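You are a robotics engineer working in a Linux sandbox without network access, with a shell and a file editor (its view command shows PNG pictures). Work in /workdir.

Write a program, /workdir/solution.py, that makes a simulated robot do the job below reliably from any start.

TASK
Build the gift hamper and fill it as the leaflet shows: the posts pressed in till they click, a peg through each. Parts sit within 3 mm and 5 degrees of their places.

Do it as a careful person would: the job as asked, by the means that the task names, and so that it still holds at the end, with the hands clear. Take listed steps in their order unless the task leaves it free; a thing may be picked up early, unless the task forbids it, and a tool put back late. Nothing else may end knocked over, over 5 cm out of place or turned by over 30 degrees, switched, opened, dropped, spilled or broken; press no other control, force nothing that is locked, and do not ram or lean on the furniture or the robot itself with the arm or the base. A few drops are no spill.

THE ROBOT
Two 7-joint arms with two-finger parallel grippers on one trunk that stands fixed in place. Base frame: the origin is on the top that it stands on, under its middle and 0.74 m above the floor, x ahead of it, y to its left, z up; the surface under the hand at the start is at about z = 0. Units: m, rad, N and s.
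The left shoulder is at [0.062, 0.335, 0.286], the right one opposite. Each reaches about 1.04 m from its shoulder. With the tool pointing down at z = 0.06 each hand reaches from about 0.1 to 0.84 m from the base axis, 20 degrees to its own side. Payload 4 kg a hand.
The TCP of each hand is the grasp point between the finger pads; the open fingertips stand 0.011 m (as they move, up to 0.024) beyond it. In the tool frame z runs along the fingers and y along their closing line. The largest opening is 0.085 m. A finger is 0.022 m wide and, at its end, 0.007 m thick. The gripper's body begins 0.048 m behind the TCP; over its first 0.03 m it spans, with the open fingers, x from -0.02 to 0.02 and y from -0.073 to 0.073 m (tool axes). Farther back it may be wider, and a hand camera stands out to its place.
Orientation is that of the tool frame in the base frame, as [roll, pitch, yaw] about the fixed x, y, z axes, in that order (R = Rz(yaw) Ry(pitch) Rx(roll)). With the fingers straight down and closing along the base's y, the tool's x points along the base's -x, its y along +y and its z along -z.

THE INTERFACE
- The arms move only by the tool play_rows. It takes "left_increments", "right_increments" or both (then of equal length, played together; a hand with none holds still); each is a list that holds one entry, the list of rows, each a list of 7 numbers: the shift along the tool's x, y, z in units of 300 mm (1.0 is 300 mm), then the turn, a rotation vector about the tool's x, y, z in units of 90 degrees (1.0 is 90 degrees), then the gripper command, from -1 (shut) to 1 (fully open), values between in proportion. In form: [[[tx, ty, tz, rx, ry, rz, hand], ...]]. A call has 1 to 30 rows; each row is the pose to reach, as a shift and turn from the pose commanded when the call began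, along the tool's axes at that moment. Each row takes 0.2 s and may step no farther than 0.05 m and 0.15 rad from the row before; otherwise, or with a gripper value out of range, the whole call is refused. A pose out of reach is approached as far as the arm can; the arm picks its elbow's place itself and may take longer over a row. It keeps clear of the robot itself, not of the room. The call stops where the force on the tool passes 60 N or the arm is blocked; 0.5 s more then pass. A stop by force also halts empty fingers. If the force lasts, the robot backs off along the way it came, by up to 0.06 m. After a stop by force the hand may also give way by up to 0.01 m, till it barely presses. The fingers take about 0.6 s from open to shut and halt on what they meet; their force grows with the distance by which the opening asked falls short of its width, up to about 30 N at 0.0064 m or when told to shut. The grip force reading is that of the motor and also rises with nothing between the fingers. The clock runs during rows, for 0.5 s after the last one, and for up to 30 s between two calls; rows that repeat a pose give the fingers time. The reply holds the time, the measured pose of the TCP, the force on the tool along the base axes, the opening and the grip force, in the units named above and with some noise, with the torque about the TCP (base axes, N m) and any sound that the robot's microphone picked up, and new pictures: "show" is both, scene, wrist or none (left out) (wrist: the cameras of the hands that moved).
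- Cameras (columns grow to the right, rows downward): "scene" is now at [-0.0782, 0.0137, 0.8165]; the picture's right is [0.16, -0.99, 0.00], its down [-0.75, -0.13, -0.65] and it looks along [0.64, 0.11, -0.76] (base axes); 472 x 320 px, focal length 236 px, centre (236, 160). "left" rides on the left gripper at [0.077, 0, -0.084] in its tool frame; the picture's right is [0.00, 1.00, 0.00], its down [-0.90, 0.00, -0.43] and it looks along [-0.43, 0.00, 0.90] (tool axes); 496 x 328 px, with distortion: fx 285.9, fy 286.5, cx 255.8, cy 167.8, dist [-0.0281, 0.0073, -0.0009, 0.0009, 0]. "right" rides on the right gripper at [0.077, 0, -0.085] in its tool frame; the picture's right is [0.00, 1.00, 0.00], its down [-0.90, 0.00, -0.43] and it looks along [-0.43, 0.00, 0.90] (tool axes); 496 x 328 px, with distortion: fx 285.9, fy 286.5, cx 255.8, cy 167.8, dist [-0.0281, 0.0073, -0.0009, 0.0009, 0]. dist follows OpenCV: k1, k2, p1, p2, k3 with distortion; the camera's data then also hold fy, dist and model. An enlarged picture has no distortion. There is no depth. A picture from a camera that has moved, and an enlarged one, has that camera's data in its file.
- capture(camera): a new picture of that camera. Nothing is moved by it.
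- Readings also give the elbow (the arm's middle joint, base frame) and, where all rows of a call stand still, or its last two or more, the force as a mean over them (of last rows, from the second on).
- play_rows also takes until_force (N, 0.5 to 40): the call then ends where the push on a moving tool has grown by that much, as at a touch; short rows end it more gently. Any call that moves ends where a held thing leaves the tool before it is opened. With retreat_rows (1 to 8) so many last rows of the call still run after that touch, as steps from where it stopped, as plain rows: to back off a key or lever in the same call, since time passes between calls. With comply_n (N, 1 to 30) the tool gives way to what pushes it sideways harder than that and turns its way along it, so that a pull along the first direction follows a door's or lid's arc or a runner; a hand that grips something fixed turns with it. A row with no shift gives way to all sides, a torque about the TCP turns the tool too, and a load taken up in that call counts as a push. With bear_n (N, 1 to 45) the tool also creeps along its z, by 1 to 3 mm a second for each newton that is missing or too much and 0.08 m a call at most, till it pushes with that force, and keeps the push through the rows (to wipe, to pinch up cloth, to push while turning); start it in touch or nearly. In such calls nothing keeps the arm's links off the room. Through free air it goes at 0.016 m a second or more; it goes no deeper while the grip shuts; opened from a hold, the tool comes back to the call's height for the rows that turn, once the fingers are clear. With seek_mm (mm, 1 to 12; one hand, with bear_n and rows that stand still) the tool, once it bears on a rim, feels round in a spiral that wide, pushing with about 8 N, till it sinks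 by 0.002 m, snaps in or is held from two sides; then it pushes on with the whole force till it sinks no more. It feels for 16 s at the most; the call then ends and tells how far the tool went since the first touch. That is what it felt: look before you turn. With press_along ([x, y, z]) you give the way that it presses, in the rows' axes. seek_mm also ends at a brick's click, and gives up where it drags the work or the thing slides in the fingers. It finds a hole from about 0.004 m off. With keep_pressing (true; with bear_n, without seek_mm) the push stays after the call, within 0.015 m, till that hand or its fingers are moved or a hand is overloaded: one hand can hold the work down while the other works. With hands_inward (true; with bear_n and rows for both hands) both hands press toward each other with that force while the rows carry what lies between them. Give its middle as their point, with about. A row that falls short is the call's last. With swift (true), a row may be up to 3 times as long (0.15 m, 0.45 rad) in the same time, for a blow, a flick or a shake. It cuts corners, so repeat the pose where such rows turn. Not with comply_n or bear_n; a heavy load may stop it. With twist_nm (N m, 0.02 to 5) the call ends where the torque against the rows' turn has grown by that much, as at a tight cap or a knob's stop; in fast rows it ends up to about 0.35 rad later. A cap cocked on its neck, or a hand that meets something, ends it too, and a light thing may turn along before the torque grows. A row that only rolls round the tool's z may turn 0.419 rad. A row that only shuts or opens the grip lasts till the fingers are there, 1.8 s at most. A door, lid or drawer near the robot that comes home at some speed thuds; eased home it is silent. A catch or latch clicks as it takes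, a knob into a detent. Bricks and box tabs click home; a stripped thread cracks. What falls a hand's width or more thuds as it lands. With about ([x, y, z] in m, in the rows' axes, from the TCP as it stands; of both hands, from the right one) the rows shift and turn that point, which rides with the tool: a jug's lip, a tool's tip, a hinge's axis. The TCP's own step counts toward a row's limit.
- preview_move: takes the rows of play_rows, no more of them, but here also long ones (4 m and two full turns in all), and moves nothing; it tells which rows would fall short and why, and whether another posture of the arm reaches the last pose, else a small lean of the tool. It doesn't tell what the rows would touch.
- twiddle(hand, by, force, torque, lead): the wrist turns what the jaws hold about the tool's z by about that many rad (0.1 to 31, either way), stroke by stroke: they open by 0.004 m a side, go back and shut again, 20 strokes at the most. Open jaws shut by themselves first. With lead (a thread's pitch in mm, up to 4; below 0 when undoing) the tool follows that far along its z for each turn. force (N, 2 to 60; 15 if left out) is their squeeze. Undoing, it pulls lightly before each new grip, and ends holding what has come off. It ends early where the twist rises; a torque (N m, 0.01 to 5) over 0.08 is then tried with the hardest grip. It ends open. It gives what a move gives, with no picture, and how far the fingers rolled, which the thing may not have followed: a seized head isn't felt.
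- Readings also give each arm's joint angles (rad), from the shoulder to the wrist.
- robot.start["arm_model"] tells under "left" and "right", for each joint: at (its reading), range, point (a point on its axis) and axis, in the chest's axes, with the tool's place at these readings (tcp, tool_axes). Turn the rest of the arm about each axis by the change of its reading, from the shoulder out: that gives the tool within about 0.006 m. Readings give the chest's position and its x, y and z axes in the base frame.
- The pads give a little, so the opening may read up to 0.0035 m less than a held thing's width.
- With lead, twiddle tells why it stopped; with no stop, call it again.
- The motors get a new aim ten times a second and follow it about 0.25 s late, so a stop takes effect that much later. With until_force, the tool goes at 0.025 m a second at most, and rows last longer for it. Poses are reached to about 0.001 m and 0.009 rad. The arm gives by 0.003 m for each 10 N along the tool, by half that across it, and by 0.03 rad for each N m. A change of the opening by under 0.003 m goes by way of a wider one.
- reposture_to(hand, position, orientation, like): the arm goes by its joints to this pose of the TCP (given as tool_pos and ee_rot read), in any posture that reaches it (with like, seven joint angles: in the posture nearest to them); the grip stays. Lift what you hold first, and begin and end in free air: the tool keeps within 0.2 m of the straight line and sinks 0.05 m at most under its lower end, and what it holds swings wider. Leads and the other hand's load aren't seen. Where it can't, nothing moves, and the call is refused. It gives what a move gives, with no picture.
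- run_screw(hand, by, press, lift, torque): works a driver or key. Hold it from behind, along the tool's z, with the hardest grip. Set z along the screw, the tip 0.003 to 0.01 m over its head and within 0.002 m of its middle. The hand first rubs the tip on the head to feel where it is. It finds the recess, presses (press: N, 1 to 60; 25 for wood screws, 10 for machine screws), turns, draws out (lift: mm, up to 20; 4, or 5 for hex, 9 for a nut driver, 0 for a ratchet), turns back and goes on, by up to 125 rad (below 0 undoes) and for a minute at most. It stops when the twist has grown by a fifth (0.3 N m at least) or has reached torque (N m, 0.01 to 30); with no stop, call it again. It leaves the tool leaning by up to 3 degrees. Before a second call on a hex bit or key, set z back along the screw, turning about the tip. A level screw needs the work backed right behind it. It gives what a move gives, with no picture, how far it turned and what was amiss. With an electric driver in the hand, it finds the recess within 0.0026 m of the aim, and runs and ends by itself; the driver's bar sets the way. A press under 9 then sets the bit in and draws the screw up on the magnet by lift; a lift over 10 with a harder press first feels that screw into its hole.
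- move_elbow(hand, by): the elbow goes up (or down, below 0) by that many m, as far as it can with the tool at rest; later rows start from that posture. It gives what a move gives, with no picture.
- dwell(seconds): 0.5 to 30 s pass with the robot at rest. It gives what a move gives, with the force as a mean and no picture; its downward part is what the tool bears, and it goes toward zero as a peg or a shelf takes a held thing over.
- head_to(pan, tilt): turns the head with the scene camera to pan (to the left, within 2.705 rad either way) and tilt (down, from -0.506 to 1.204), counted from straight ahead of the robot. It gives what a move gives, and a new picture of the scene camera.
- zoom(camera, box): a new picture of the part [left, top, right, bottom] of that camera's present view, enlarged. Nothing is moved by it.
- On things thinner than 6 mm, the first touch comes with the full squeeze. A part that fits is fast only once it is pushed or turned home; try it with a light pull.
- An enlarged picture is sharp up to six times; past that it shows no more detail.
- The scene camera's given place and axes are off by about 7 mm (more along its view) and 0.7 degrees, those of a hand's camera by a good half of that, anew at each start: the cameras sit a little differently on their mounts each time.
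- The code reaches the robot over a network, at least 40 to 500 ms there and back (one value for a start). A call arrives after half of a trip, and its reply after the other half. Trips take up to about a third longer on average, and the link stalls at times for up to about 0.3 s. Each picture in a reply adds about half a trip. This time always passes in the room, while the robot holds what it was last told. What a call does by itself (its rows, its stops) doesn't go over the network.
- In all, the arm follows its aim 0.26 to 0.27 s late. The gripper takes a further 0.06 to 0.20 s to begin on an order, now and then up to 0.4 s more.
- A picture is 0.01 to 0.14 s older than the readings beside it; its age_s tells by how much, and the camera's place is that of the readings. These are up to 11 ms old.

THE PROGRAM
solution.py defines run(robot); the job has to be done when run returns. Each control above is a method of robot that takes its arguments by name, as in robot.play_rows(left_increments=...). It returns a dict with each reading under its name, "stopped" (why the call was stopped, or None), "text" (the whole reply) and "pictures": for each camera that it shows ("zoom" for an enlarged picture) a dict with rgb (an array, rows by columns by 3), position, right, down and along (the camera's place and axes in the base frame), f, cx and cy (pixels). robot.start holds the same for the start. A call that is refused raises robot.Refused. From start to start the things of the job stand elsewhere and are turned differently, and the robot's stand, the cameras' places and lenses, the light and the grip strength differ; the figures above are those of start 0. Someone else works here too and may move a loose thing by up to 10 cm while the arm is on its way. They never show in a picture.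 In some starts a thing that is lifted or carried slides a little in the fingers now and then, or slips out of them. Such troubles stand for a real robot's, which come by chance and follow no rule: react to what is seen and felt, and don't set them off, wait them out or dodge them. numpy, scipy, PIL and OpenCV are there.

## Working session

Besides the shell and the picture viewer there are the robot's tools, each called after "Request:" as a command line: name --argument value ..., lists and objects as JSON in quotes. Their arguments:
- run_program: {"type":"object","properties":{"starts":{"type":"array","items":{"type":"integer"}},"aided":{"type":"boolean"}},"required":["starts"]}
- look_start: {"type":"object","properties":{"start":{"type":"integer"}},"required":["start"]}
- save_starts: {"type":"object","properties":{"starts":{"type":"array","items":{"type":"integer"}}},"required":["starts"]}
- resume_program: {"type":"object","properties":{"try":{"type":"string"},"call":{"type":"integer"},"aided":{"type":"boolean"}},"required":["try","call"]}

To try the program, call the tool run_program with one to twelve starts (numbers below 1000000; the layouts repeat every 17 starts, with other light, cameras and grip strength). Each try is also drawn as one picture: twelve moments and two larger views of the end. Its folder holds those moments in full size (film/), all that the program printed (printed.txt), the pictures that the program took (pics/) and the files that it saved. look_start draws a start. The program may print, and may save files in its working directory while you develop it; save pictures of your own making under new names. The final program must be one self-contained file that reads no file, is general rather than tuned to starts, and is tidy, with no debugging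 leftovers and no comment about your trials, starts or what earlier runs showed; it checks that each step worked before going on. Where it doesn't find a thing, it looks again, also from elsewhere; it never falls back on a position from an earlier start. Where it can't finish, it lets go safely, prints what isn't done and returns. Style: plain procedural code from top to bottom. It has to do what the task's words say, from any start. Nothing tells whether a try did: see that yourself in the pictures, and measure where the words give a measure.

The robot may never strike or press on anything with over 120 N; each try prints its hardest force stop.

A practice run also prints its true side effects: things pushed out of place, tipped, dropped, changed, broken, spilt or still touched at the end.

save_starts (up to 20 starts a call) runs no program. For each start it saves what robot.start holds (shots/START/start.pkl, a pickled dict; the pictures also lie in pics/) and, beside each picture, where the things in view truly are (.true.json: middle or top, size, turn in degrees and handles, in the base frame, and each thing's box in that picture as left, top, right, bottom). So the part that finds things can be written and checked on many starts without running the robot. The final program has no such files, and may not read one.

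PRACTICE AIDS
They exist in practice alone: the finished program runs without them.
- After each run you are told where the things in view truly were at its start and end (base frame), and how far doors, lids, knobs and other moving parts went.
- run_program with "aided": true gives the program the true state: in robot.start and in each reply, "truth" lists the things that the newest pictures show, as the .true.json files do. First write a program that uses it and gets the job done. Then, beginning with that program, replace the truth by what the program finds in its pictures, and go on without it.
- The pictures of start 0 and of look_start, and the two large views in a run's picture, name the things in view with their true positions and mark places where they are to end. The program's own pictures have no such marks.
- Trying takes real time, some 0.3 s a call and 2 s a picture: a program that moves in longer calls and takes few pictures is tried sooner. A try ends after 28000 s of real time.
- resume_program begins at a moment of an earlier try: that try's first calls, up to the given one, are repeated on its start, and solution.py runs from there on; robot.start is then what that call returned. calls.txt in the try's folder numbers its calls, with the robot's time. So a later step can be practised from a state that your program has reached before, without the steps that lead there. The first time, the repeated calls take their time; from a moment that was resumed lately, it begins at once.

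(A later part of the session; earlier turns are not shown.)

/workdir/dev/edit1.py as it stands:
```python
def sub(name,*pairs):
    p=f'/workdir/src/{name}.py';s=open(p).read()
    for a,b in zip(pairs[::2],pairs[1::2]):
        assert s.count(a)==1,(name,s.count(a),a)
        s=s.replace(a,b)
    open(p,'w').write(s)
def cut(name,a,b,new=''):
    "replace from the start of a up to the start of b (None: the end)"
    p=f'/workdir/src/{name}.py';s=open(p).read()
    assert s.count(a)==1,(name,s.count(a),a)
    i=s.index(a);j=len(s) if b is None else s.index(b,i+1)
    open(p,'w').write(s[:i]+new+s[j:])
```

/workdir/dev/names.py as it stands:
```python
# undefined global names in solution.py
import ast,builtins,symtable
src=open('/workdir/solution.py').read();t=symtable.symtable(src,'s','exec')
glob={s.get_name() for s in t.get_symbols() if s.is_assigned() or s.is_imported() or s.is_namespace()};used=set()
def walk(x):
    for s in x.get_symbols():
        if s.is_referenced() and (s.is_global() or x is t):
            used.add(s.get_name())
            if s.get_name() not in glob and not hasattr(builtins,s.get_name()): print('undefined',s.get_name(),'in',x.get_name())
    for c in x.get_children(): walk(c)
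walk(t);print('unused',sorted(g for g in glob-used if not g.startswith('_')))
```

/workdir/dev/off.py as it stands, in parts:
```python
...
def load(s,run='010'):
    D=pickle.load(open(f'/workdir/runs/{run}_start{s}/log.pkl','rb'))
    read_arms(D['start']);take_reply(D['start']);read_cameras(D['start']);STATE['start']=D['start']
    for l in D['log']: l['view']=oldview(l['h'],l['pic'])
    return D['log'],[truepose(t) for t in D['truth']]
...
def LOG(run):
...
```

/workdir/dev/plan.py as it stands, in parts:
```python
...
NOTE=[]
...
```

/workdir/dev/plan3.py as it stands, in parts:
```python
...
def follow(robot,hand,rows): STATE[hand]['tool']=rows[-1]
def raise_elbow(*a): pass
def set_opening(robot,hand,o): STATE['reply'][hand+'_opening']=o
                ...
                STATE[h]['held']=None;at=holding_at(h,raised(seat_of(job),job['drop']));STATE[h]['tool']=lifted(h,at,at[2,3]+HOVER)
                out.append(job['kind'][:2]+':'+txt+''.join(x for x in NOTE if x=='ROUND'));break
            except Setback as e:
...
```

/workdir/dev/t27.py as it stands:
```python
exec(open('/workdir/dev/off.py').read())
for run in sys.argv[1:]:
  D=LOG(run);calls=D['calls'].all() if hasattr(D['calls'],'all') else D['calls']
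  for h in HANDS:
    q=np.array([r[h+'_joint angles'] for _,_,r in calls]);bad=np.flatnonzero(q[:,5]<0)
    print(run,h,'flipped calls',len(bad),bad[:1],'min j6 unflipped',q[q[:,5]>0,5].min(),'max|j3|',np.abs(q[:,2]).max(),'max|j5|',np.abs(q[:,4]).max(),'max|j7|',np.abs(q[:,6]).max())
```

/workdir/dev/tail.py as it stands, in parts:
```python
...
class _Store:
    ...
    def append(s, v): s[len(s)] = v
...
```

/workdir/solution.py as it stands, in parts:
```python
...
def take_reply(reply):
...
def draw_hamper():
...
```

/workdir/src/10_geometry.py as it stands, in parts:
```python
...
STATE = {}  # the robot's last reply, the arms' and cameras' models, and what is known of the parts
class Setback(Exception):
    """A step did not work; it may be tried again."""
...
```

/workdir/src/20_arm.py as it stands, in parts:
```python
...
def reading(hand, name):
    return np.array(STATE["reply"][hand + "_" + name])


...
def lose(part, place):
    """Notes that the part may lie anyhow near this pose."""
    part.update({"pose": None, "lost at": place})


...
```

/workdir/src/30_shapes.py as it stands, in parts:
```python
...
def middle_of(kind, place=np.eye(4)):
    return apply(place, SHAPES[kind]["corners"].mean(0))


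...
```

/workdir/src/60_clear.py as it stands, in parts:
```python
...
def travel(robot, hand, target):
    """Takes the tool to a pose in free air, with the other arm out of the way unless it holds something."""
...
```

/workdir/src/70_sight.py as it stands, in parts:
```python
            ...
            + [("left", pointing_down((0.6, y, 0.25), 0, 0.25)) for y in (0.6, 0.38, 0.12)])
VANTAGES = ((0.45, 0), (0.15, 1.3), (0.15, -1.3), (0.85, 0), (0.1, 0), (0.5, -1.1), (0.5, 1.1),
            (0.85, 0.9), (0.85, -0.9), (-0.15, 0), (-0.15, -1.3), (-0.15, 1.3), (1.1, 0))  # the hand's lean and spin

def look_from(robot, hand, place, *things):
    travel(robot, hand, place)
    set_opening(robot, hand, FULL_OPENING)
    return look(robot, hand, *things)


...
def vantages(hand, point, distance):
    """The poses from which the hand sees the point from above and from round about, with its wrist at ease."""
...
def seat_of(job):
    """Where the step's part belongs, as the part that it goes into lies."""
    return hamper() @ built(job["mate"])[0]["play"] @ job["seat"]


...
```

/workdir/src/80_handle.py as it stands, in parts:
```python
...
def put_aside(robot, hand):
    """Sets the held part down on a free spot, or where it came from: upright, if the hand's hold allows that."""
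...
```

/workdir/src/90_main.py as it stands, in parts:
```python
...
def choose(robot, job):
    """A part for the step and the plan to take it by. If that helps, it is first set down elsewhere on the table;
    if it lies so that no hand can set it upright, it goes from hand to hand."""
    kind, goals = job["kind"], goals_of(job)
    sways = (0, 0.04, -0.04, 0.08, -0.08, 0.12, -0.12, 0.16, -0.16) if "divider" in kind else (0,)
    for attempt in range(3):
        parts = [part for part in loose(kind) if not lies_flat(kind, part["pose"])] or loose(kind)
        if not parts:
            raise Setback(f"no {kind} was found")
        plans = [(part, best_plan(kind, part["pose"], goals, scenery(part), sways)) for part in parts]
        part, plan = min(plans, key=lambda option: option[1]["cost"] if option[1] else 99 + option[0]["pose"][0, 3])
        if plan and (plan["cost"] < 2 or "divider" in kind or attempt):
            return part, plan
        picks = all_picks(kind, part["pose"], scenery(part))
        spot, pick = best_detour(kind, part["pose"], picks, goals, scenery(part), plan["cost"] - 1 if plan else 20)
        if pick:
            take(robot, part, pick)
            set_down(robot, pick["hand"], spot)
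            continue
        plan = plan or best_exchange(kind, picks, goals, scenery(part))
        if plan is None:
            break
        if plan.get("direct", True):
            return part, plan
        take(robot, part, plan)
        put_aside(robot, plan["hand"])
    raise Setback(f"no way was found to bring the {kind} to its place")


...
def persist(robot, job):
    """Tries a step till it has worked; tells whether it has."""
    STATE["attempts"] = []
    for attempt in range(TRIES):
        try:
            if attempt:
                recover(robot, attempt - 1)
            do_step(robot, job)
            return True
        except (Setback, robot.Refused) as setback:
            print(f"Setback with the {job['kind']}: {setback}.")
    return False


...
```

```bash
cd /workdir && for r in runs/01[5-9]* runs/020*; do echo -n "$(basename $r): "; grep -h "Setback" $r/printed.txt 2>/dev/null | sed 's/Setback with the //' | cut -c1-60 | uniq -c | head -5 | tr '\n' ';' | tr -s ' '; tail -1 $r/printed.txt | cut -c1-25; done
```

```text
015_start10: 
015_start12:  1 deep tray: the deep tray is not where it was.;
015_start14: 
015_start15: 
015_start4: 
015_start7: 
015_start8: 
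015_start9:  1 deep tray: the deep tray is not where it was.;
016_start12:  1 long divider: the long divider is not seen in its place.; 5 long divider: no long divider was found.;Not done: long divider, s
016_start16:  1 shallow tray: the shallow tray did not go in.; 1 shallow tray: the shallow tray slipped out of the fingers.; 4 shallow tray: no shallow tray was found.;Not done: shallow tray, p
016_start4:  1 red bar: the red bar does not sit in its place.; 5 red bar: the red bar cannot be lifted off the hamper.;Not done: red bar, green 
016_start9:  1 shallow tray: the shallow tray slipped out of the fingers.; 1 shallow tray: a move was stopped: stopped in row 1 (left han; 1 shallow tray: the shallow tray slipped out of the fingers.; 3 shallow tray: no shallow tray was found.;Not done: shallow tray, p
017_start10:  1 long divider: the long divider does not sit in its place.; 1 red bar: the red bar does not sit in its place.; 5 red bar: the fingers did not close on the red bar.;Not done: red bar, green 
017_start11:  1 red bar: the red bar slipped out of the fingers.; 5 red bar: no red bar was found.;Not done: red bar, green 
017_start12:  1 plain divider: the plain divider is not seen in its place.; 5 plain divider: no way was found to take the plain divider.;Not done: plain divider, 
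017_start13:  1 long divider: the long divider slipped out of the fingers.; 1 shallow tray: the shallow tray slipped out of the fingers.; 1 plain divider: the plain divider slipped out of the fingers.; 1 red bar: the red bar does not sit in its place.; 5 red bar: the fingers did not close on the red bar.;Not done: red bar, green 
017_start14:  1 pale jar: the pale jar slipped out of the fingers.; 5 pale jar: no pale jar was found.;Not done: pale jar, shall
017_start15:  1 short divider: the short divider slipped out of the fingers.; 1 red bar: the red bar slipped out of the fingers.; 1 green bar: the green bar does not sit in its place.; 5 green bar: the fingers did not close on the green bar.;Not done: green bar, blue
017_start4:  1 red bar: the red bar is not where it was.; 1 post: a move was stopped: stopped in row 2 (left hand): the ; 1 post: a move was stopped: stopped in row 4 (left hand): the ; 2 post: a move was stopped: stopped in row 3 (left hand): the ; 2 post: a move was stopped: stopped in row 4 (left hand): the ;Not done: post, rail, peg
017_start8:  1 red bar: the red bar does not sit in its place.; 5 red bar: the fingers did not close on the red bar.;Not done: red bar, green 
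018_start12:  1 red bar: the red bar does not sit in its place.; 1 red bar: the fingers did not close on the red bar.; 2 red bar: no way was found to bring the red bar to its place.; 2 post: the hamper is not where it was.; 2 post: the post slipped out of the fingers.;Not done: post, post, rai
018_start4:  1 long divider: the long divider slipped out of the fingers.; 1 peg: the peg is not where it was.;The hamper is built and f
019_start100:  1 pale jar: the pale jar is not where it was.; 1 blue bar: the blue bar slipped out of the fingers.; 1 peg: the peg slipped out of the fingers.;The hamper is built and f
019_start101:  1 dark jar: the dark jar is not where it was.; 1 post: the post slipped out of the fingers.;The hamper is built and f
019_start102:  1 long divider: the divider did not meet the rim.;The hamper is built and f
019_start103:  1 deep tray: the deep tray is not where it was.; 1 plain divider: the divider did not meet the rim.; 1 lid: the hamper is not where it was.;Setback with the lid: the
019_start104:  1 dark jar: the dark jar is not where it was.;The hamper is built and f
019_start105:  6 post: no free way was found.;Not done: post, post, rai
019_start106:  1 plain divider: the divider did not meet the rim.; 1 post: the post slipped out of the fingers.;The hamper is built and f
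019_start107:  1 shallow tray: the shallow tray is not where it was.; 6 post: no free way was found.;Not done: post, post, rai
019_start108:  1 long divider: the long divider slipped out of the fingers.; 1 pale jar: the pale jar slipped out of the fingers.; 1 red bar: the red bar slipped out of the fingers.; 1 lid: the lid does not sit in its place.; 1 post: the post does not lie in the fingers as it should.;The hamper is built and f
019_start109:  1 plain divider: the divider did not meet the rim.; 5 post: no free way was found.; 1 post: the post is not where it was.; 1 post: no free way was found.;Not done: post, rail, peg
020_start103: The hamper is built and f
020_start108:  1 long divider: the divider did not meet the rim.; 7 long divider: no way was found to bring the long divider to ;Not done: long divider, s
020_start110:  1 blue bar: the blue bar is not where it was.;The hamper is built and f
020_start111:  1 short divider: the fingers met something before the short di; 1 short divider: a move was stopped: stopped in row 4 (left ha; 1 short divider: a move was stopped: stopped in row 5 (left ha; 1 short divider: a move was stopped: stopped in row 4 (left ha; 1 short divider: a move was stopped: stopped in row 6 (left ha;Not done: pale jar, dark 
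020_start112:  1 long divider: the divider did not meet the rim.; 7 long divider: no way was found to bring the long divider to ;Not done: long divider, s
020_start122:  1 long divider: the long divider did not go in.; 1 lid: the lid does not sit in its place.; 2 peg: the fingers did not close on the peg.; 1 peg: no peg was found.; 1 peg: no way was found to bring the peg to its place.;Not done: peg.
020_start124: The hamper is built and f
020_start126:  1 deep tray: the deep tray is not where it was.;The hamper is built and f
```

```bash
cd /workdir && cat src/57_locate.py | sed -n 1,180p
```

```text
# ---------------------------------------------------------------- finding a part that has fallen, however it lies

RESTS = [pose(turn=np.pi / 2 * np.array(turn)) for turn in  # each side of a part can be down
         ((0, 0, 0), (2, 0, 0), (1, 0, 0), (-1, 0, 0), (0, 1, 0), (0, -1, 0))]


def render(view, bodies):
    """For each pixel the depth of the table or of the nearest body, and the body's number (-1 for the table)."""
    rows, columns = np.indices(view["image"].shape[:2])
    rays = np.dstack([(np.dstack([columns, rows]) - view["middle"]) / view["f"], np.ones(rows.shape)])
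    depth, which = eye(view)[2, 3] / np.maximum(-rays @ eye(view)[2, :3], 0.1), np.full(rows.shape, -1)
    for number, (place, boxes) in enumerate(bodies):
        into = inverse(place) @ eye(view)
        for box in boxes:
            places = pixels(view, apply(place, corners(*box)))
            low, high = np.clip([places.min(0), places.max(0) + 2], 0, rows.shape[::-1]).astype(int)
            window = np.s_[low[1]:high[1], low[0]:high[0]]
            ends = (box - into[:3, 3])[:, None, None] / (rays[window] @ into[:3, :3].T + 1e-12)
            near, far = ends.min(0).max(2), ends.max(0).min(2)
            hit = (0 < near) & (near < far) & (near < depth[window])
            depth[window][hit], which[window][hit] = near[hit], number
    return depth.astype(np.float32), which


def smooth_at(view, depth):
    """Which pixels of a rendered depth picture are on no edge."""
    return np.abs(cv2.Laplacian(1 / depth, -1)) < 0.8 / view["f"]


def edge_distances(view, wanted):
    """For faint, plain and strong edges among the wanted pixels, and for each of eight directions, how far
    it is (px) to the nearest such edge."""
    image = cv2.GaussianBlur(np.log(view["image"] + 60), (0, 0), 0.7)
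    right, down = (125 * cv2.Sobel(image, -1, *order) for order in ((1, 0), (0, 1)))
    sine, cosine = (cv2.GaussianBlur(term.sum(2), (0, 0), 1) for term in (-2 * right * down, down ** 2 - right ** 2))
    along = [wanted & (np.cos(np.arctan2(sine, cosine) - angle) > 0.8) for angle in np.arange(8) * np.pi / 4]
    edges = [cv2.Canny(np.int16(right), np.int16(down), low, 1.4 * low, L2gradient=True) > 0 for low in (18, 36, 64)]
    return np.array([[cv2.distanceTransform(np.uint8(~(edge & way)), cv2.DIST_L2, 5) for way in along] for edge in edges])


def read_clues(kind, view, known):
    """What a picture tells of a missing part: the colours and the edges that no known thing accounts for."""
    colours = SHAPES[kind]["colours"]
    depth, which = render(view, [(place, SHAPES[other]["boxes"]) for other, place in known] + view["blockers"])
    alike = [number for number, (other, _) in enumerate(known) if other == "stand" or colours & SHAPES[other]["colours"]]
    mat = cv2.erode(np.uint8(share(view, "mat") > 0.7) | (which >= 0), np.ones((3, 3)))
    table = cv2.fillConvexPoly(np.zeros_like(mat), cv2.convexHull(cv2.findNonZero(mat)), 1)
    telling = cv2.erode(table & ~np.isin(which, alike), np.ones((5, 5)))
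    own = sum(share(view, colour) for colour in colours)
    new = cv2.erode(table & smooth_at(view, depth), np.ones((4, 4))) > 0
    return {"view": view, "depth": depth, "colour": own * telling - (1 - own - share(view, "white")),
            "new": new, "distances": edge_distances(view, new)}


def seen_at(clue, turns, shifts, points):
    """For many poses: the points in the camera's axes, their pixels, and whether nothing known hides them."""
    view, into = clue["view"], inverse(eye(clue["view"])).astype(np.float32)
    seen = points.astype(np.float32) @ (into[:3, :3] @ turns).transpose(0, 2, 1) + apply(into, shifts)[:, None]
    slopes = seen[..., :2] / seen[..., 2:]
    places = np.clip(np.float32(view["f"]) * slopes + np.float32(view["middle"] + 0.5), 0, None).astype(np.int32)
    rows, columns = (np.minimum(places[..., 1 - axis], clue["depth"].shape[axis] - 1) for axis in (0, 1))
    inside = (rows % (clue["depth"].shape[0] - 1) > 0) & (columns % (clue["depth"].shape[1] - 1) > 0)
    return slopes, rows, columns, inside & (seen[..., 2] < clue["depth"][rows, columns] + 0.003)


def colour_merits(kind, clues, turns, shifts, count):
    """For many poses, how far the pictures' colours speak for the part."""
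    merits = 0
    for clue in clues:
        _, rows, columns, shown = seen_at(clue, turns, shifts, SHAPES[kind]["inside"][:count])
        merits += (clue["colour"][rows, columns] * shown).mean(1)
    return merits / len(clues)


def edge_merits(kind, clues, turns, shifts, count, blur):
    """For many poses, how well the part's edges fall within the blur (px) of the pictures' new edges."""
    model, merits = SHAPES[kind], 0
    some = np.linspace(0, len(model["points"]) - 1, count).astype(int)
    points, tangents, outward = (model[key][some].astype(np.float32) for key in ("points", "tangents", "outward"))
    for clue in clues:
        if blur not in clue:
            near = np.exp(-0.5 * (clue["distances"] / blur) ** 2).mean(0)
            clue[blur] = np.array([layer - (cv2.blur(layer, (25, 25)) + 0.1) * clue["new"] for layer in near])
        slopes, rows, columns, shown = seen_at(clue, turns, shifts, points)
        camera = eye(clue["view"]).astype(np.float32)
        shown &= ((((camera[:3, 3] - shifts)[:, None] @ turns) - points) * outward > 0).any(2)
        ways = tangents @ turns.transpose(0, 2, 1) @ camera[:3, :3]
        along = ways[..., :2] - slopes * ways[..., 2:]
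        direction = np.rint(np.arctan2(along[..., 1], along[..., 0]) * (8 / np.pi)).astype(np.int32) % 8
        merits += (clue[blur][direction, rows, columns] * shown).mean(1)
    return merits / len(clues)


def height_map(known):
    """The height of the known things over each square millimetre of the table."""
    heights = np.zeros(np.ptp(BENCH / MM, axis=0).astype(int)[::-1], np.float32)
    boxes = [apply(place, corners(*box)) for kind, place in known for box in SHAPES[kind]["boxes"]]
    for box in sorted(boxes, key=lambda box: box[:, 2].max()):
        cv2.fillConvexPoly(heights, cv2.convexHull(np.int32((box[:, :2] - BENCH[0]) / MM)), box[:, 2].max())
    return heights


def scatter(kind, region, heights, chance, count=20000):
    """Random poses of the part in the region, flat or leaning, on the table or on top of what is there."""
    model = SHAPES[kind]
    odds = 1 / np.ptp(model["corners"], axis=0)[[2, 2, 1, 1, 0, 0]]
    rests = np.array(RESTS)[chance.choice(6, count, p=odds / odds.sum()), :3, :3]
    leans = chance.normal(size=(count, 3)) * (1, 1, 0) * chance.choice((0, 0.15, 0.5), (count, 1))
    spins = np.outer(chance.uniform(0, 2 * np.pi, count), UP)
    turns = np.float32((Rotation.from_rotvec(spins) * Rotation.from_rotvec(leans)).as_matrix() @ rests)
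    shifts = np.c_[chance.uniform(*region, (count, 2)), np.zeros(count)] - turns @ middle_of(kind)
    points = np.float32(model["points"][::len(model["points"]) // 80 + 1]) @ turns.transpose(0, 2, 1)
    cells = np.int32((points[..., :2] + np.float32(shifts[:, None, :2] - BENCH[0])) / MM)
    under = heights[cells[..., 1].clip(0, len(heights) - 1), cells[..., 0].clip(0, heights.shape[1] - 1)]
    on_table, on_top = -points[..., 2].min(1), (under - points[..., 2]).max(1)
    shifts[:, 2] = on_table + (on_top - on_table) * np.minimum(1, chance.uniform(0, 4, count))
    return turns, np.float32(shifts)


def best_of(merits, count, *arrays):
    order = np.argsort(-merits)[:count]
    return [array[order] for array in arrays]


def locate(kind, views, region, known, hints):
    """The pose in the region, or near one of the hints, that the pictures bear out best, and its merit."""
    clues, heights = [read_clues(kind, view, known) for view in views], height_map(known)
    chance, found = np.random.default_rng(), [(hint[None, :3, :3], hint[None, :3, 3]) for hint in 8 * hints]
    for _ in range(25):
        turns, shifts = scatter(kind, region, heights, chance)
        colours = colour_merits(kind, clues, turns, shifts, 10)
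        turns, shifts, colours = best_of(colours.clip(None, 0.3) + chance.uniform(0, 0.3, len(turns)), 5000,
                                         turns, shifts, colours)
        found.append(best_of(edge_merits(kind, clues, turns, shifts, 40, 5) + 0.25 * colours, 24, turns, shifts))
    turns, shifts = map(np.concatenate, zip(*found))
    middle, sizes = middle_of(kind), np.ptp(SHAPES[kind]["corners"], axis=0)
    radii = np.sqrt(sizes @ sizes - sizes ** 2) / 2
    for blur, stride, keep in ((5, 4, 400), (5, 3, 300), (5, 3, 200), (3, 2, 150), (3, 2, 100), (3, 1.5, 80),
                               (2, 1, 60), (2, 1, 40), (1.3, 0.6, 30), (1.3, 0.4, 30), (1.3, 0.3, 30)):
        steps = chance.normal(size=(len(turns), 60, 6)) * stride * MM * np.linspace(0, 1.5, 60)[:, None]
        tried = turns.repeat(60, 0) @ Rotation.from_rotvec(steps[..., 3:].reshape(-1, 3) / radii).as_matrix()
        moves = (shifts + turns @ middle).repeat(60, 0) + steps[..., :3].reshape(-1, 3) - tried @ middle
        tried, moves = np.float32(tried), np.float32(moves)
        merits = edge_merits(kind, clues, tried, moves, 80, blur) + 0.25 * colour_merits(kind, clues, tried, moves, 30)
        best = merits.reshape(-1, 60).argmax(1) + 60 * np.arange(len(turns))
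        turns, shifts, merits = best_of(merits[best], keep, tried[best], moves[best], merits[best])
    return pose(shifts[0], Rotation.from_matrix(turns[0]).as_rotvec()), merits[0]


def underside(kind, place):
    return min(lowest(place, SHAPES[kind]["boxes"]), apply(place, SHAPES[kind]["points"])[:, 2].min())


def lies_flat(kind, place):
    return np.abs(place[2, :3]).max() > 0.99999 and underside(kind, place) < 0.006


def label_shown(place, views):
    """How clearly the views show a bar's label on the top that it has in this pose."""
    points = apply(place, np.mgrid[-10:11:4, -10:11:4, 24:25].reshape(3, -1).T * MM)
    return sum(colours_at(share(view, "white"), pixels(view, points)[None]).mean() - 0.25
               for view in views if unit(eye(view)[:3, 3] - points[0]) @ place[:3, 2] > 0.2)


def settle(kind, place, views):
    """Settles what a part's edges leave open: a jar's spin, a bar's upper side, and whether it lies quite flat."""
    if "jar" in kind:
        place = place @ flat(0, 0, 0, np.arctan2(place[2, 1], place[2, 0]))
    if "bar" in kind:
        place = max(place, place @ turned_over(kind), key=lambda place: label_shown(place, views))
    side = np.abs(place[2, :3]).argmax()
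    lean = np.cross(place[:3, side] * np.sign(place[2, side]), UP)
    level_place = about(middle_of(kind, place), lean) @ place
    if norm(lean) < (0.15 if kind == "peg" else 0.08) and underside(kind, level_place) < 0.002:
        return raised(level_place, -underside(kind, level_place))
    return place
```

```bash
cd /workdir && export OMP_NUM_THREADS=1 OPENBLAS_NUM_THREADS=1; cat > /tmp/e.py <<'E'
exec(open('/workdir/dev/edit1.py').read())
sub('90_main','''        put_aside(robot, plan["hand"])
    raise Setback(f"no way''','''        put_aside(robot, plan["hand"])
    lose(part, part["pose"])  # it may not lie as it seemed to
    raise Setback(f"no way''')
cut('70_sight','VANTAGES = ','\n\ndef look_from','''VANTAGES = ((0.45, 0), (0.15, 1.3), (0.15, -1.3), (0.85, 0), (0.1, 0), (0.5, -1.1), (0.5, 1.1), (0.85, 0.9), (0.85, -0.9),
            (1.1, 0), (-0.15, 0), (-0.15, -1.3), (-0.15, 1.3), (-0.4, 0), (-0.4, 0.9), (-0.4, -0.9))  # lean and spin
''')
E
python3 /tmp/e.py; python3 - <<'E'
s=open('/workdir/dev/plan3.py').read()
s=s.replace("out.append(job['kind'][:2]+':'+txt+''.join(x for x in NOTE if x=='ROUND'));break","vs=vantages(h,middle_of(job['kind'],seat_of(job)),0.24)[:3];old=part['pose'];part['pose']=seat_of(job);where='round'\n                for v in vs: travel(None,h,v);set_opening(None,h,0.085)\n                out.append(job['kind'][:2]+':'+txt+''.join(x for x in NOTE if x=='ROUND')+(f'V{len(vs)}' if len(vs)<3 else ''));break")
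s=s.replace("def raise_elbow","STATE0=1\ndef reading(h,n): return np.ones(7) if n=='joint angles' else np.array(STATE['reply'][h+'_'+n])\ndef raise_elbow")
open('/workdir/dev/plan3.py','w').write(s)
E
(timeout 570 python3 dev/plan3.py 0 0 1 2 3 4 5 6 7 8 > /tmp/p1.txt 2>&1 &) ; timeout 570 python3 dev/plan3.py 0 9 10 11 12 13 14 15 16 > /tmp/p2.txt 2>&1; sleep 5; cat /tmp/p1.txt /tmp/p2.txt
```

```text
0 de:l0.0 lo:l0.0 sh:l0.0 pa:l1.0 da:l1.0 da:l2.0 pa:l1.5 sh:l0.0 pl:l0.5 pl:l1.2 re:l0.5 gr:l0.1 bl:l0.5 li:r0.0 po:l0.6 po:l0.6 ra:l0.0[pick:l3.0 down(0.57,-0.12)]<9s> pe:r0.5 pe:l0.5[pick:r0.1 down(0.57,-0.18)]<4s>
1 de:l0.0 lo:l0.0 sh:l0.0 pa:l1.0 da:l1.0 da:l1.4 pa:l1.0 sh:r0.0 pl:l0.5 pl:l1.4 re:l1.2 gr:l0.1 bl:l0.5 li:r0.0 po:l0.6 po:l1.9 ra:l0.0[pick:r2.3 down(0.57,-0.06)]<8s> pe:r0.5 pe:l0.5[pick:r1.0 down(0.57,-0.18)]<4s>
2 de:l0.0 lo:l0.0 sh:l0.0 pa:l1.0 da:l1.0 da:l1.0 pa:l2.0 sh:l0.0 pl:l1.1 pl:l2.2 re:l1.4 gr:l0.1 bl:l0.5 li:r0.5 po:r0.9 po:l1.7 ra:l0.0[pick:r2.9 down(0.57,-0.06)]<9s> pe:r0.5 pe:l0.5[pick:r0.0 down(0.57,-0.18)]<4s>
3 de:l0.0 lo:l0.0 sh:l0.0 pa:l1.0 da:l1.0 da:l1.0 pa:l1.0 sh:l0.0 pl:l1.3 pl:l2.3 re:l0.5 gr:l0.1 bl:l0.6 li:r0.0 po:l0.6 po:l0.9 ra:r1.6 pe:r0.5 pe:l0.5[pick:r2.7 down(0.57,-0.18)]
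4 de:l0.0 lo:l0.0 sh:l0.3 pa:l1.0 da:l1.0 da:l1.6 pa:l1.0 sh:l0.0 pl:l2.0 pl:l3.3 re:l0.5 gr:l1.5 bl:l0.5 li:r0.0 po:l1.3 po:l1.2[pick:l0.6 down(0.57,-0.30)]<15s> ra:r1.5 pe:l0.6[pick:r0.0 down(0.57,-0.12)]<6s> pe:r0.5
5 de:l0.0 lo:l0.0 sh:l0.1 pa:l1.0 da:l1.0 da:l2.0 pa:l2.2 sh:l0.0 pl:l1.9 pl:l3.1 re:l0.5 gr:l0.1 bl:l0.5 li:r0.0 po:l0.0 po:l0.6 ra:r0.0[pick:r1.4 down(0.57,-0.18)]<10s> pe:r0.5 pe:l0.5[pick:r1.1 down(0.57,-0.18)]<4s>
6 de:l0.0 lo:l0.0 sh:l0.0 pa:l1.0 da:l1.0 da:l2.6 pa:l1.0 sh:l0.0 pl:l1.1 pl:l2.3 re:l0.5 gr:l0.1 bl:l0.5 li:r0.5 po:r1.6 po:l0.6 ra:r1.8 pe:r0.5 pe:l0.5[pick:r0.0 down(0.57,-0.18)]<4s>
7 de:l0.0 lo:l0.0 sh:l0.0 pa:l1.0 da:l1.0 da:l2.7 pa:l1.4 sh:l0.0 pl:l0.5 pl:l0.5 re:l0.9 gr:l0.1 bl:l0.5 li:r0.0 po:l0.6 po:l0.9 ra:l0.0[pick:l2.1 down(0.71,0.42)]<12s> pe:r0.5 pe:l0.5[pick:r0.5 down(0.57,-0.18)]<4s>
9 de:l0.0 lo:l0.0 sh:l0.6 pa:l1.0 da:l1.0 da:l2.0 pa:l1.0 sh:l0.0 pl:l2.4 pl:l3.7 re:l0.5 gr:l0.1 bl:l0.5 li:r0.5 po:l0.6 po:l0.9 ra:l0.0[pick:l1.8 down(0.71,0.36)]<13s> pe:r0.5 pe:l0.5[pick:r0.5 down(0.57,-0.18)]
10 de:l0.0 lo:l0.0 sh:l0.0 pa:l1.0 da:l1.0 da:l1.0 pa:l2.6 sh:l0.0 pl:l1.6 pl:l2.6 re:l0.5 gr:l0.1 bl:l0.5[pick:l2.2 down(0.57,0.54)] li:r0.2 po:r1.0 po:l0.9 ra:l0.0[pick:r1.8 down(0.57,-0.12)]<7s> pe:r0.5 pe:l0.5[pick:r0.0 down(0.57,-0.18)]<4s>
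11 de:l0.0 lo:l0.0 sh:l0.4 pa:l1.0 da:l1.0 da:l1.8 pa:l2.4 sh:l0.0 pl:l2.1 pl:l3.4 re:l0.5 gr:l0.1 bl:l0.5 li:r0.5 po:r1.0 po:l1.1 ra:l0.0[pick:l2.7 down(0.71,0.42)]<14s> pe:r0.5 pe:l0.5[pick:r0.0 down(0.57,-0.18)]<4s>
12 de:l0.0 lo:l0.0 sh:l0.9 pa:l1.0 da:l1.0 da:l2.0 pa:l1.0 sh:l0.0 pl:l2.9 pl:l4.3 re:l0.5 gr:l0.4 bl:l0.5 li:r0.5 po:r0.9 po:l0.9 ra:l0.0[pick:r2.1 down(0.57,-0.12)]<8s> pe:r0.5 pe:l0.5[pick:r0.0 down(0.57,-0.18)]<5s>
13 de:l0.0 lo:l0.0 sh:l0.0 pa:l1.0 da:l1.0 da:l1.0[pick:l1.0 down(0.57,0.36)] pa:l2.0 sh:l0.0 pl:l1.0 pl:l1.6 re:l0.5 gr:l0.1 bl:l0.5 li:r0.0 po:l0.6 po:l0.6 ra:r1.6 pe:r0.5 pe:l0.5[pick:r1.2 down(0.57,-0.18)]<4s>
14 de:l0.0 lo:l0.0 sh:l0.0 pa:l1.0 da:l1.0 da:l2.7 pa:l2.0 sh:l0.0 pl:l0.6 pl:l1.5 re:l0.5 gr:l0.1 bl:l0.5 li:r0.0 po:l1.0 po:l1.2[pick:l0.6 down(0.57,-0.30)]<15s> ra:l0.0[pick:r2.6 down(0.57,-0.12)]<11s> pe:l0.5[pick:r0.0 down(0.57,-0.12)]<6s> pe:r0.5
15 de:l0.0 lo:l0.0 sh:l0.0 pa:l1.0 da:l1.0 da:l1.0 pa:l1.0 sh:l0.0 pl:l1.1 pl:l2.1 re:l1.4 gr:l0.1 bl:l0.5 li:r0.5 po:l0.6 po:l1.4 ra:r1.8 pe:r0.5 pe:l0.5[pick:r0.5 down(0.57,-0.18)]
16 de:l0.0 lo:l0.0 sh:l0.4 pa:l1.0 da:l1.0 da:l2.0 pa:l2.0 sh:l0.0 pl:l2.1 pl:l3.5 re:l1.5 gr:l0.1 bl:l0.5 li:r0.5 po:l0.0 po:l0.3 ra:r2.0 pe:r0.5 pe:l0.5[pick:r0.0 down(0.57,-0.18)]
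```

```bash
cd /workdir && cat /tmp/p1.txt | tail -1; cat dev/x2.py; echo ------; cat dev/x1.py | head -30; cat mk.sh; head -c 1500 runs/020_start108/calls.txt | cut -c1-120; grep -n "#1[0-9] \|#2[0-9] " runs/020_start108/log.txt | head -22 | cut -c1-100
```

```text
8 de:l0.0 lo:l0.0 sh:l0.0 pa:l1.0 da:l1.0 da:l1.5 pa:l1.0 sh:r0.0 pl:l1.4 pl:l2.7 re:l0.5 gr:l0.1 bl:l0.6 li:r0.0 po:l0.6 po:l0.9 ra:l0.0[pick:r2.2 down(0.57,-0.12)]<7s> pe:r0.5 pe:l0.5[pick:r0.0 down(0.57,-0.18)]<4s>

_first_survey = first_survey
def first_survey(robot):
    repose(robot, "right", pointing_down((0.42, -0.17, 0.3), 0, -0.55))
    p = robot.zoom(camera="right", box=[0, 40, 380, 291])["pictures"]["zoom"]
    cv2.imwrite("leaf.png", np.asarray(p["rgb"])[..., ::-1])
    _first_survey(robot)
------
STEPS = STEPS[:4]
#!/bin/bash
cd /workdir; cat src/*.py "$@" > solution.py; python3 -m py_compile solution.py
1 10.5 s reposture_to
2 20.5 s reposture_to
3 21.5 s play_rows
4 21.6 s zoom
5 24.5 s play_rows
6 24.6 s zoom
7 25.6 s play_rows
8 25.7 s zoom
9 28.5 s play_rows
10 28.6 s zoom
11 56.9 s play_rows
12 57.0 s zoom
13 58.6 s play_rows
14 58.7 s zoom
15 62.8 s play_rows
16 67.1 s move_elbow
17 67.2 s zoom
18 70.7 s play_rows
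19 74.1 s play_rows
20 75.1 s move_elbow
21 75.2 s zoom
22 77.9 s play_rows
23 80.3 s move_elbow
24 82.9 s play_rows
25 84.8 s move_elbow
26 88.8 s play_rows
27 88.9 s zoom
28 90.6 s play_rows
29 90.7 s zoom
30 93.2 s play_rows
31 93.2 s zoom
32 96.4 s play_rows
33 96.5 s zoom
34 105.7 s play_rows
35 109.0 s play_rows
36 111.4 s play_rows
37 113.8 s play_rows
38 115.0 s move_elbow
39 115.0 s zoom
40 116.4 s play_rows
41 118.8 s play_rows
42 120.0 s move_elbow
43 120.0 s zoom
44 121.7 s play_rows
45 121.7 s zoom
46 122.9 s play_rows
47 124.0 s play_rows
48 126.6 s play_rows
49 127.8 s play_rows
50 129.8 s play_rows
51 129.9 s zoom
52 132.8 s play_rows
53 133.9 s move_elbow
54 134.0 s zoom
55 135.7 s play_rows
56 135.7 s zoom
57 137.3 s play_rows
58 138.3 s play_rows
59 139.4 s play_rows
60 140.4 s play_rows
61 141.4 s play_rows
62 142.4 s play_rows
63 143.4 s play_rows
64 144.5 s play_rows
65 145.6 s play_rows
66 147.4 s play_rows
67 148.4 s play_rows
68 148.5 s zoom
69 150.5 s play_rows
70 152.3 s play_rows
71 156.1 s play_rows
72 157.9 s move_elbow
73 159.6 s play_rows
74 159.7 s zoom
75 161.3 s play_rows
76 162.5 s move_elbow
77 162.6 s zoom
78 166.7 s play
10:   #10 zoom left [0, 0, 496, 328]
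11:   #11 t=57 l n=9  [533.4 141.  156.8] F [-0.9, 0.1, -0.3] T [0.02, -0.01, 0.02] o=85.3/0 j3=0.01
12:   #12 zoom left [0, 0, 496, 328]
13:   #13 t=59 l n=5  [591.2 128.3 158.6] F [-0.4, -0.3, -0.5] T [0.0, 0.0, 0.02] o=85.3/0 j3=-0.20
14:   #14 zoom left [0, 0, 496, 328]
15:   #15 t=63 l n=17  [520.6 211.  129.9] F [-0.2, 0.2, -0.3] T [0.0, -0.01, 0.01] o=85.3/0 j3=-1.0
16:   #16 t=67 l move_elbow {'by': 0.1} [520.6 210.7 129.9] F [-0.4, -0.5, 0.8] T [-0.06, 0.0, 0.0] 
17:   #17 zoom left [0, 0, 496, 328]
18:   #18 t=71 l n=14  [404.5  86.4 104.6] F [1.3, -0.4, 0.2] T [0.05, -0.02, 0.01] o=85.3/0 j3=0.03
19:   #19 t=74 l n=14  [547.8  66.4 146. ] F [0.4, 1.0, -0.7] T [0.03, 0.02, -0.04] o=85.3/0 j3=1.54
20:   #20 t=75 l move_elbow {'by': 0.1} [547.9  66.4 145.8] F [0.1, 0.4, -0.9] T [-0.01, -0.01, 0.01
21:   #21 zoom left [0, 0, 496, 328]
22:   #22 t=78 l n=10  [587.2 372.5 233.6] F [-0.3, 0.3, -0.3] T [-0.02, -0.03, 0.0] o=85.3/0 j3=1.4
23:   #23 t=80 l move_elbow {'by': 0.1} [587.4 372.1 233.7] F [-0.1, 0.3, -0.1] T [0.01, 0.01, 0.02]
24:   #24 t=83 l n=10  [499.  599.8 339.9] F [0.2, 0.9, -0.1] T [0.01, 0.02, 0.01] o=85.3/0 j3=0.93
25:   #25 t=85 l move_elbow {'by': 0.1} [499.5 599.6 339.4] F [0.8, 0.6, 0.4] T [0.01, 0.0, 0.02] o=
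26:   #26 t=89 r n=16  [539.7 119.4 165.9] F [0.5, 0.2, 0.3] T [0.0, -0.04, -0.03] o=85.2/0 j3=0.03
27:   #27 zoom right [0, 0, 496, 328]
28:   #28 t=91 r n=5  [592.8 141.2 166.1] F [0.1, -0.6, -0.5] T [0.0, 0.0, -0.03] o=85.2/0 j3=-0.05
29:   #29 zoom right [0, 0, 496, 328]
```

```bash
cd /workdir && cat > dev/resume.sh <<'E'
#!/bin/bash
# usage: resume.sh RUN firststep laststep+1  -> builds solution.py, prints the call to resume from
cd /workdir
python3 - "$@" <<'P'
import sys
exec(open('/workdir/dev/off.py').read())
n,st=LOG(sys.argv[1])['snap'][int(sys.argv[2])]
open('/workdir/dev/resume.pkl','wb').write(st);print('call',n)
open('/workdir/dev/x3.py','w').write(f'''
STEPS = STEPS[{sys.argv[2]}:{sys.argv[3]}]
def begin(robot):
    STATE.update(pickle.load(open("/workdir/dev/resume.pkl", "rb"))); take_reply(robot.start); draw_hamper()
''')
P
./mk.sh dev/tail.py dev/x3.py "${@:4}"
E
chmod +x dev/resume.sh; dev/resume.sh 020_start108 0 3; python3 dev/names.py
```

```text
call 33
undefined dev_run in run
unused []
```

Request:
resume_program --try "020_start108" --call 33

```text
start 108: the program ran to its end; ended at 341 s after 134 calls; force stops 0; side effects: none; picture: runs/021_start108/film.png
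truly, at the start (base frame, m): hamper plinth middle [0.567, 0.131, 0.008], turned 92.0 degrees; deep hamper tray middle [0.489, 0.344, 0.03], turned 89.0 degrees; shallow hamper tray middle [0.513, -0.081, 0.021], turned 97.0 degrees; long notched divider middle [0.692, 0.164, 0.02], turned 80.0 degrees; short notched divider middle [0.717, 0.16, 0.02], turned 80.0 degrees; plain divider middle [0.768, 0.15, 0.018], turned 80.0 degrees; plain divider middle [0.743, 0.155, 0.018], turned 80.0 degrees; small dark honey jar middle [0.435, 0.166, 0.021], turned 76.0 degrees; small dark honey jar middle [0.788, 0.481, 0.021], turned -59.0 degrees; small pale honey jar middle [0.67, 0.319, 0.021], turned 14.0 degrees; small pale honey jar middle [0.746, 0.372, 0.021], turned -106.0 degrees; red tea bar middle [0.688, 0.556, 0.012], turned 174.0 degrees; green tea bar middle [0.491, 0.546, 0.012], turned -157.0 degrees; blue tea bar middle [0.657, 0.428, 0.012], turned 168.0 degrees; hamper lid middle [0.497, -0.291, 0.014], turned 98.0 degrees; bamboo peg middle [0.629, -0.248, 0.005], turned 51.0 degrees
truly, at the end (base frame, m): hamper plinth middle [0.567, 0.131, 0.008], turned 92.0 degrees; deep hamper tray middle [0.567, 0.131, 0.041], turned 92.0 degrees; shallow hamper tray middle [0.513, -0.081, 0.021], turned 97.0 degrees; long notched divider middle [0.566, 0.131, 0.035], turned -88.0 degrees; short notched divider middle [0.566, 0.131, 0.035], turned -178.0 degrees; plain divider middle [0.768, 0.15, 0.018], turned 80.0 degrees; plain divider middle [0.742, 0.155, 0.018], turned 80.0 degrees; small dark honey jar middle [0.435, 0.166, 0.021], turned 76.0 degrees; small dark honey jar middle [0.788, 0.481, 0.021], turned -59.0 degrees; small pale honey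 jar middle [0.67, 0.319, 0.021], turned 14.0 degrees; small pale honey jar middle [0.746, 0.372, 0.021], turned -106.0 degrees; red tea bar middle [0.688, 0.556, 0.012], turned 174.0 degrees; green tea bar middle [0.491, 0.546, 0.012], turned -157.0 degrees; blue tea bar middle [0.657, 0.428, 0.012], turned 168.0 degrees; hamper lid middle [0.497, -0.291, 0.014], turned 98.0 degrees; bamboo peg middle [0.629, -0.248, 0.005], turned 51.0 degrees
The hamper is built and filled.
```

```bash
cd /workdir && sed -n 1,22p runs/021_start108/log.txt | cut -c1-200; grep "STEP\|SEATED\|'until_force': 1.5\|until_force': 3.5\|'until_force': 7\|hamper v" runs/021_start108/log.txt | cut -c1-130; export OMP_NUM_THREADS=1; python3 dev/t27.py 021_start108
```

```text
STEP 0 deep tray call 0 cpu 1
 > choose deep tray cpu 1
 > overview cpu 1
   #1 t=100 r n=13  [ 619.5 -203.6  266.3] F [0.5, 0.5, 0.1] T [-0.01, 0.01, -0.02] o=85.2/0 j3=0.16
   #2 t=103 r n=13  [ 499.7 -450.7  339.1] F [-0.5, 0.3, 0.4] T [-0.01, 0.01, 0.03] o=85.2/0 j3=0.21
   #3 t=104 l n=2  [499.5 600.3 340.3] F [0.5, -0.5, 0.8] T [-0.02, 0.02, 0.0] o=85.3/0 j3=0.38
   #4 t=120 l reposture_to  [499.9 600.  340. ] F [0.1, -0.1, -0.4] T [0.0, 0.02, 0.0] o=85.3/0 j3=0.01
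   #5 t=122 l n=9  [629.4 365.9 272.5] F [0.0, 0.1, 1.0] T [-0.04, 0.05, -0.01] o=85.3/0 j3=-0.19
   #6 t=124 l n=9  [627.3 109.1 199.6] F [-0.9, 0.1, -0.4] T [0.02, -0.01, 0.02] o=85.3/0 j3=-0.32
   #7 zoom left [39, 0, 496, 301]
  fit[0] hamper v[7] su=0.96 col=1.00 d=[-0.09  0.49 -0.46] [ 0.1  1.1 -1.7] at [566.9 131.2  -0.5]
 > take deep tray left cost=0.0 open=26 grasp=[  0.   -59.    63.05] [   0.  3141.6    0. ] cpu 1
   #8 t=126 l n=1  [627.4 108.9 199.6] F [0.0, -0.1, -0.2] T [0.0, 0.0, 0.02] o=25.4/0 j3=-0.32
   #9 t=128 l n=9  [546.6 343.  123.7] F [-0.1, -0.4, -0.2] T [0.01, -0.01, 0.0] o=25.4/0 j3=-0.35
   #10 zoom left [24, 0, 496, 312]
  fit[1] deep tray v[10] su=0.97 col=0.92 d=[ 0.05  0.61 -0.  ] [ 0.   0.  -0.8] at [488.4 344.7  -0. ]
   #11 t=130 l n=4  [547.3 343.1  93.1] F [-0.5, -0.5, 0.1] T [0.03, -0.01, 0.02] o=25.4/0 j3=-0.34
   #12 zoom left [0, 0, 496, 328]
  fit[2] deep tray v[12] su=0.96 col=0.91 d=[-0.03  0.23 -0.  ] [-0.   0.   1.2] at [488.2 344.7  -0. ]
   #13 t=131 l n=2  [547.8 342.7  92.7] F [-0.4, 0.1, 0.0] T [-0.01, 0.01, 0.04] o=25.4/0 j3=-0.33
   #14 t=132 l n=2  [546.9 343.2  93. ] F [0.7, -1.0, -0.1] T [0.02, 0.02, 0.0] o=25.4/0 j3=-0.34
  lined up [-0.04  0.29  0.05] [4.6 2.  5.7]
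STEP 0 deep tray call 0 cpu 1
  fit[0] hamper v[7] su=0.96 col=1.00 d=[-0.09  0.49 -0.46] [ 0.1  1.1 -1.7] at [566.9 131.2  -0.5]
  fit[12] hamper v[7, 20, 22] su=0.90 col=1.00 d=[ 0.03  0.07 -0.54] [ 0.   1.  -0.8] at [566.9 131.2  -0.5]
  fit[17] hamper v[37, 40, 42] su=0.92 col=1.00 d=[-0.02  0.05 -0.31] [-0.   0.1  1.3] at [566.8 131.2  -0.3]
 SEATED deep tray miss=0.2 [-0.47 -0.02 -0.06] [-1.   0.5  1.2]
STEP 1 long divider call 42 cpu 6
  fit[27] hamper v[46] su=0.96 col=1.00 d=[ 0.27 -0.16 -0.15] [-0.  -1.7  0. ] at [567.  131.5  -0.1]
  fit[39] hamper v[46, 62, 64] su=0.96 col=1.00 d=[-0.07  0.05 -0.2 ] [ 0.1 -3.  -0.6] at [566.9 131.4  -0.2]
   #67 t=217 l n=29 {'until_force': 7} [559.5 130.1 107.9] F [0.2, 0.0, 1.1] T [-0.06, 0.0, 0.01] o=4.1/29 j3=0.28 stopped in row 
   #75 t=227 l n=20 {'until_force': 1.5} [566.6 130.  106.6] F [0.6, 0.2, 1.1] T [-0.06, 0.0, 0.01] o=4.1/29 j3=0.28 stopped in ro
   #77 t=232 l n=19 {'until_force': 1.5} [566.6 129.5 103.6] F [0.5, -0.6, 0.3] T [0.01, -0.05, 0.03] o=4.1/29 j3=0.28
   #78 t=238 l n=24 {'until_force': 3.5} [566.5 130.1  57.6] F [-0.5, 0.3, 0.1] T [-0.09, 0.02, -0.01] o=4.1/28 j3=0.27 stopped in
  fit[41] hamper v[85] su=0.94 col=1.00 d=[-0.21  0.74 -0.49] [-2.2  2.3 -0.3] at [566.2 131.2  -0.5]
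  fit[42] hamper v[89] su=0.94 col=1.00 d=[ 0.11  0.09 -0.17] [ 0.5 -1.4  0.9] at [566.1 131.3  -0.2]
  fit[43] hamper v[91] su=0.96 col=1.00 d=[ 0.08 -0.31 -0.19] [-4.3 -0.1  0.1] at [566.5 131.3  -0.2]
  fit[44] hamper v[85, 89, 91] su=0.95 col=1.00 d=[ 0.02 -0.1  -0.49] [-4.   1.8 -0. ] at [566.3 131.2  -0.5]
 SEATED long divider miss=0.3 [0.05 0.13 0.28] [ 0.2  0.3 -2.3]
STEP 2 short divider call 91 cpu 10
  fit[54] hamper v[93] su=0.92 col=1.00 d=[-0.25 -0.06 -0.39] [-2.4 -0.   0.6] at [566.8 131.   -0.4]
  fit[66] hamper v[93, 107, 109] su=0.90 col=1.00 d=[ 0.07 -0.03 -0.37] [-3.9 -0.3 -0.1] at [566.8 131.   -0.4]
   #113 t=297 l n=28 {'until_force': 7} [583.9 122.9 109.4] F [-1.2, -0.4, 1.6] T [0.02, -0.03, -0.01] o=3.9/28 j3=0.15 stopped in
   #118 t=303 l n=21 {'until_force': 1.5} [582.6 131.6 108. ] F [0.8, 0.1, -0.2] T [0.02, -0.03, -0.02] o=3.9/28 j3=0.15 stopped i
   #122 t=311 l n=22 {'until_force': 1.5} [583.3 131.2 105.2] F [-0.1, 0.5, -1.1] T [-0.01, 0.01, 0.02] o=3.9/28 j3=0.15
   #123 t=317 l n=24 {'until_force': 3.5} [583.4 131.7  59.5] F [1.9, -0.3, -0.5] T [0.0, -0.02, -0.01] o=3.9/28 j3=0.14 stopped i
  fit[68] hamper v[128] su=0.95 col=1.00 d=[ 0.19  0.1  -0.35] [-1.4  2.6 -0.5] at [566.7 131.2  -0.4]
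  fit[69] hamper v[131] su=0.97 col=1.00 d=[ 0.1   0.05 -0.18] [ 1.1 -1.4  0.3] at [566.6 131.3  -0.2]
  fit[70] hamper v[133] su=0.95 col=1.00 d=[-0.17  0.02 -0.27] [-2.8  0.3  1. ] at [566.6 131.   -0.3]
  fit[71] hamper v[128, 131, 133] su=0.96 col=1.00 d=[ 0.01 -0.03 -0.37] [-2.   2.3 -0. ] at [566.7 131.2  -0.4]
 SEATED short divider miss=0.9 [ 0.87 -0.26  0.08] [-0.   0.1 -1.4]
021_start108 left flipped calls 3 [0] min j6 unflipped 0.761 max|j3| 0.559 max|j5| 2.864 max|j7| 2.377
021_start108 right flipped calls 0 [] min j6 unflipped 1.176 max|j3| 0.209 max|j5| 0.124 max|j7| 0.38
```

```bash
cd /workdir && ./mk.sh dev/tail.py && cp -r src dev/src_bak_022
```

```text
(no output)
```

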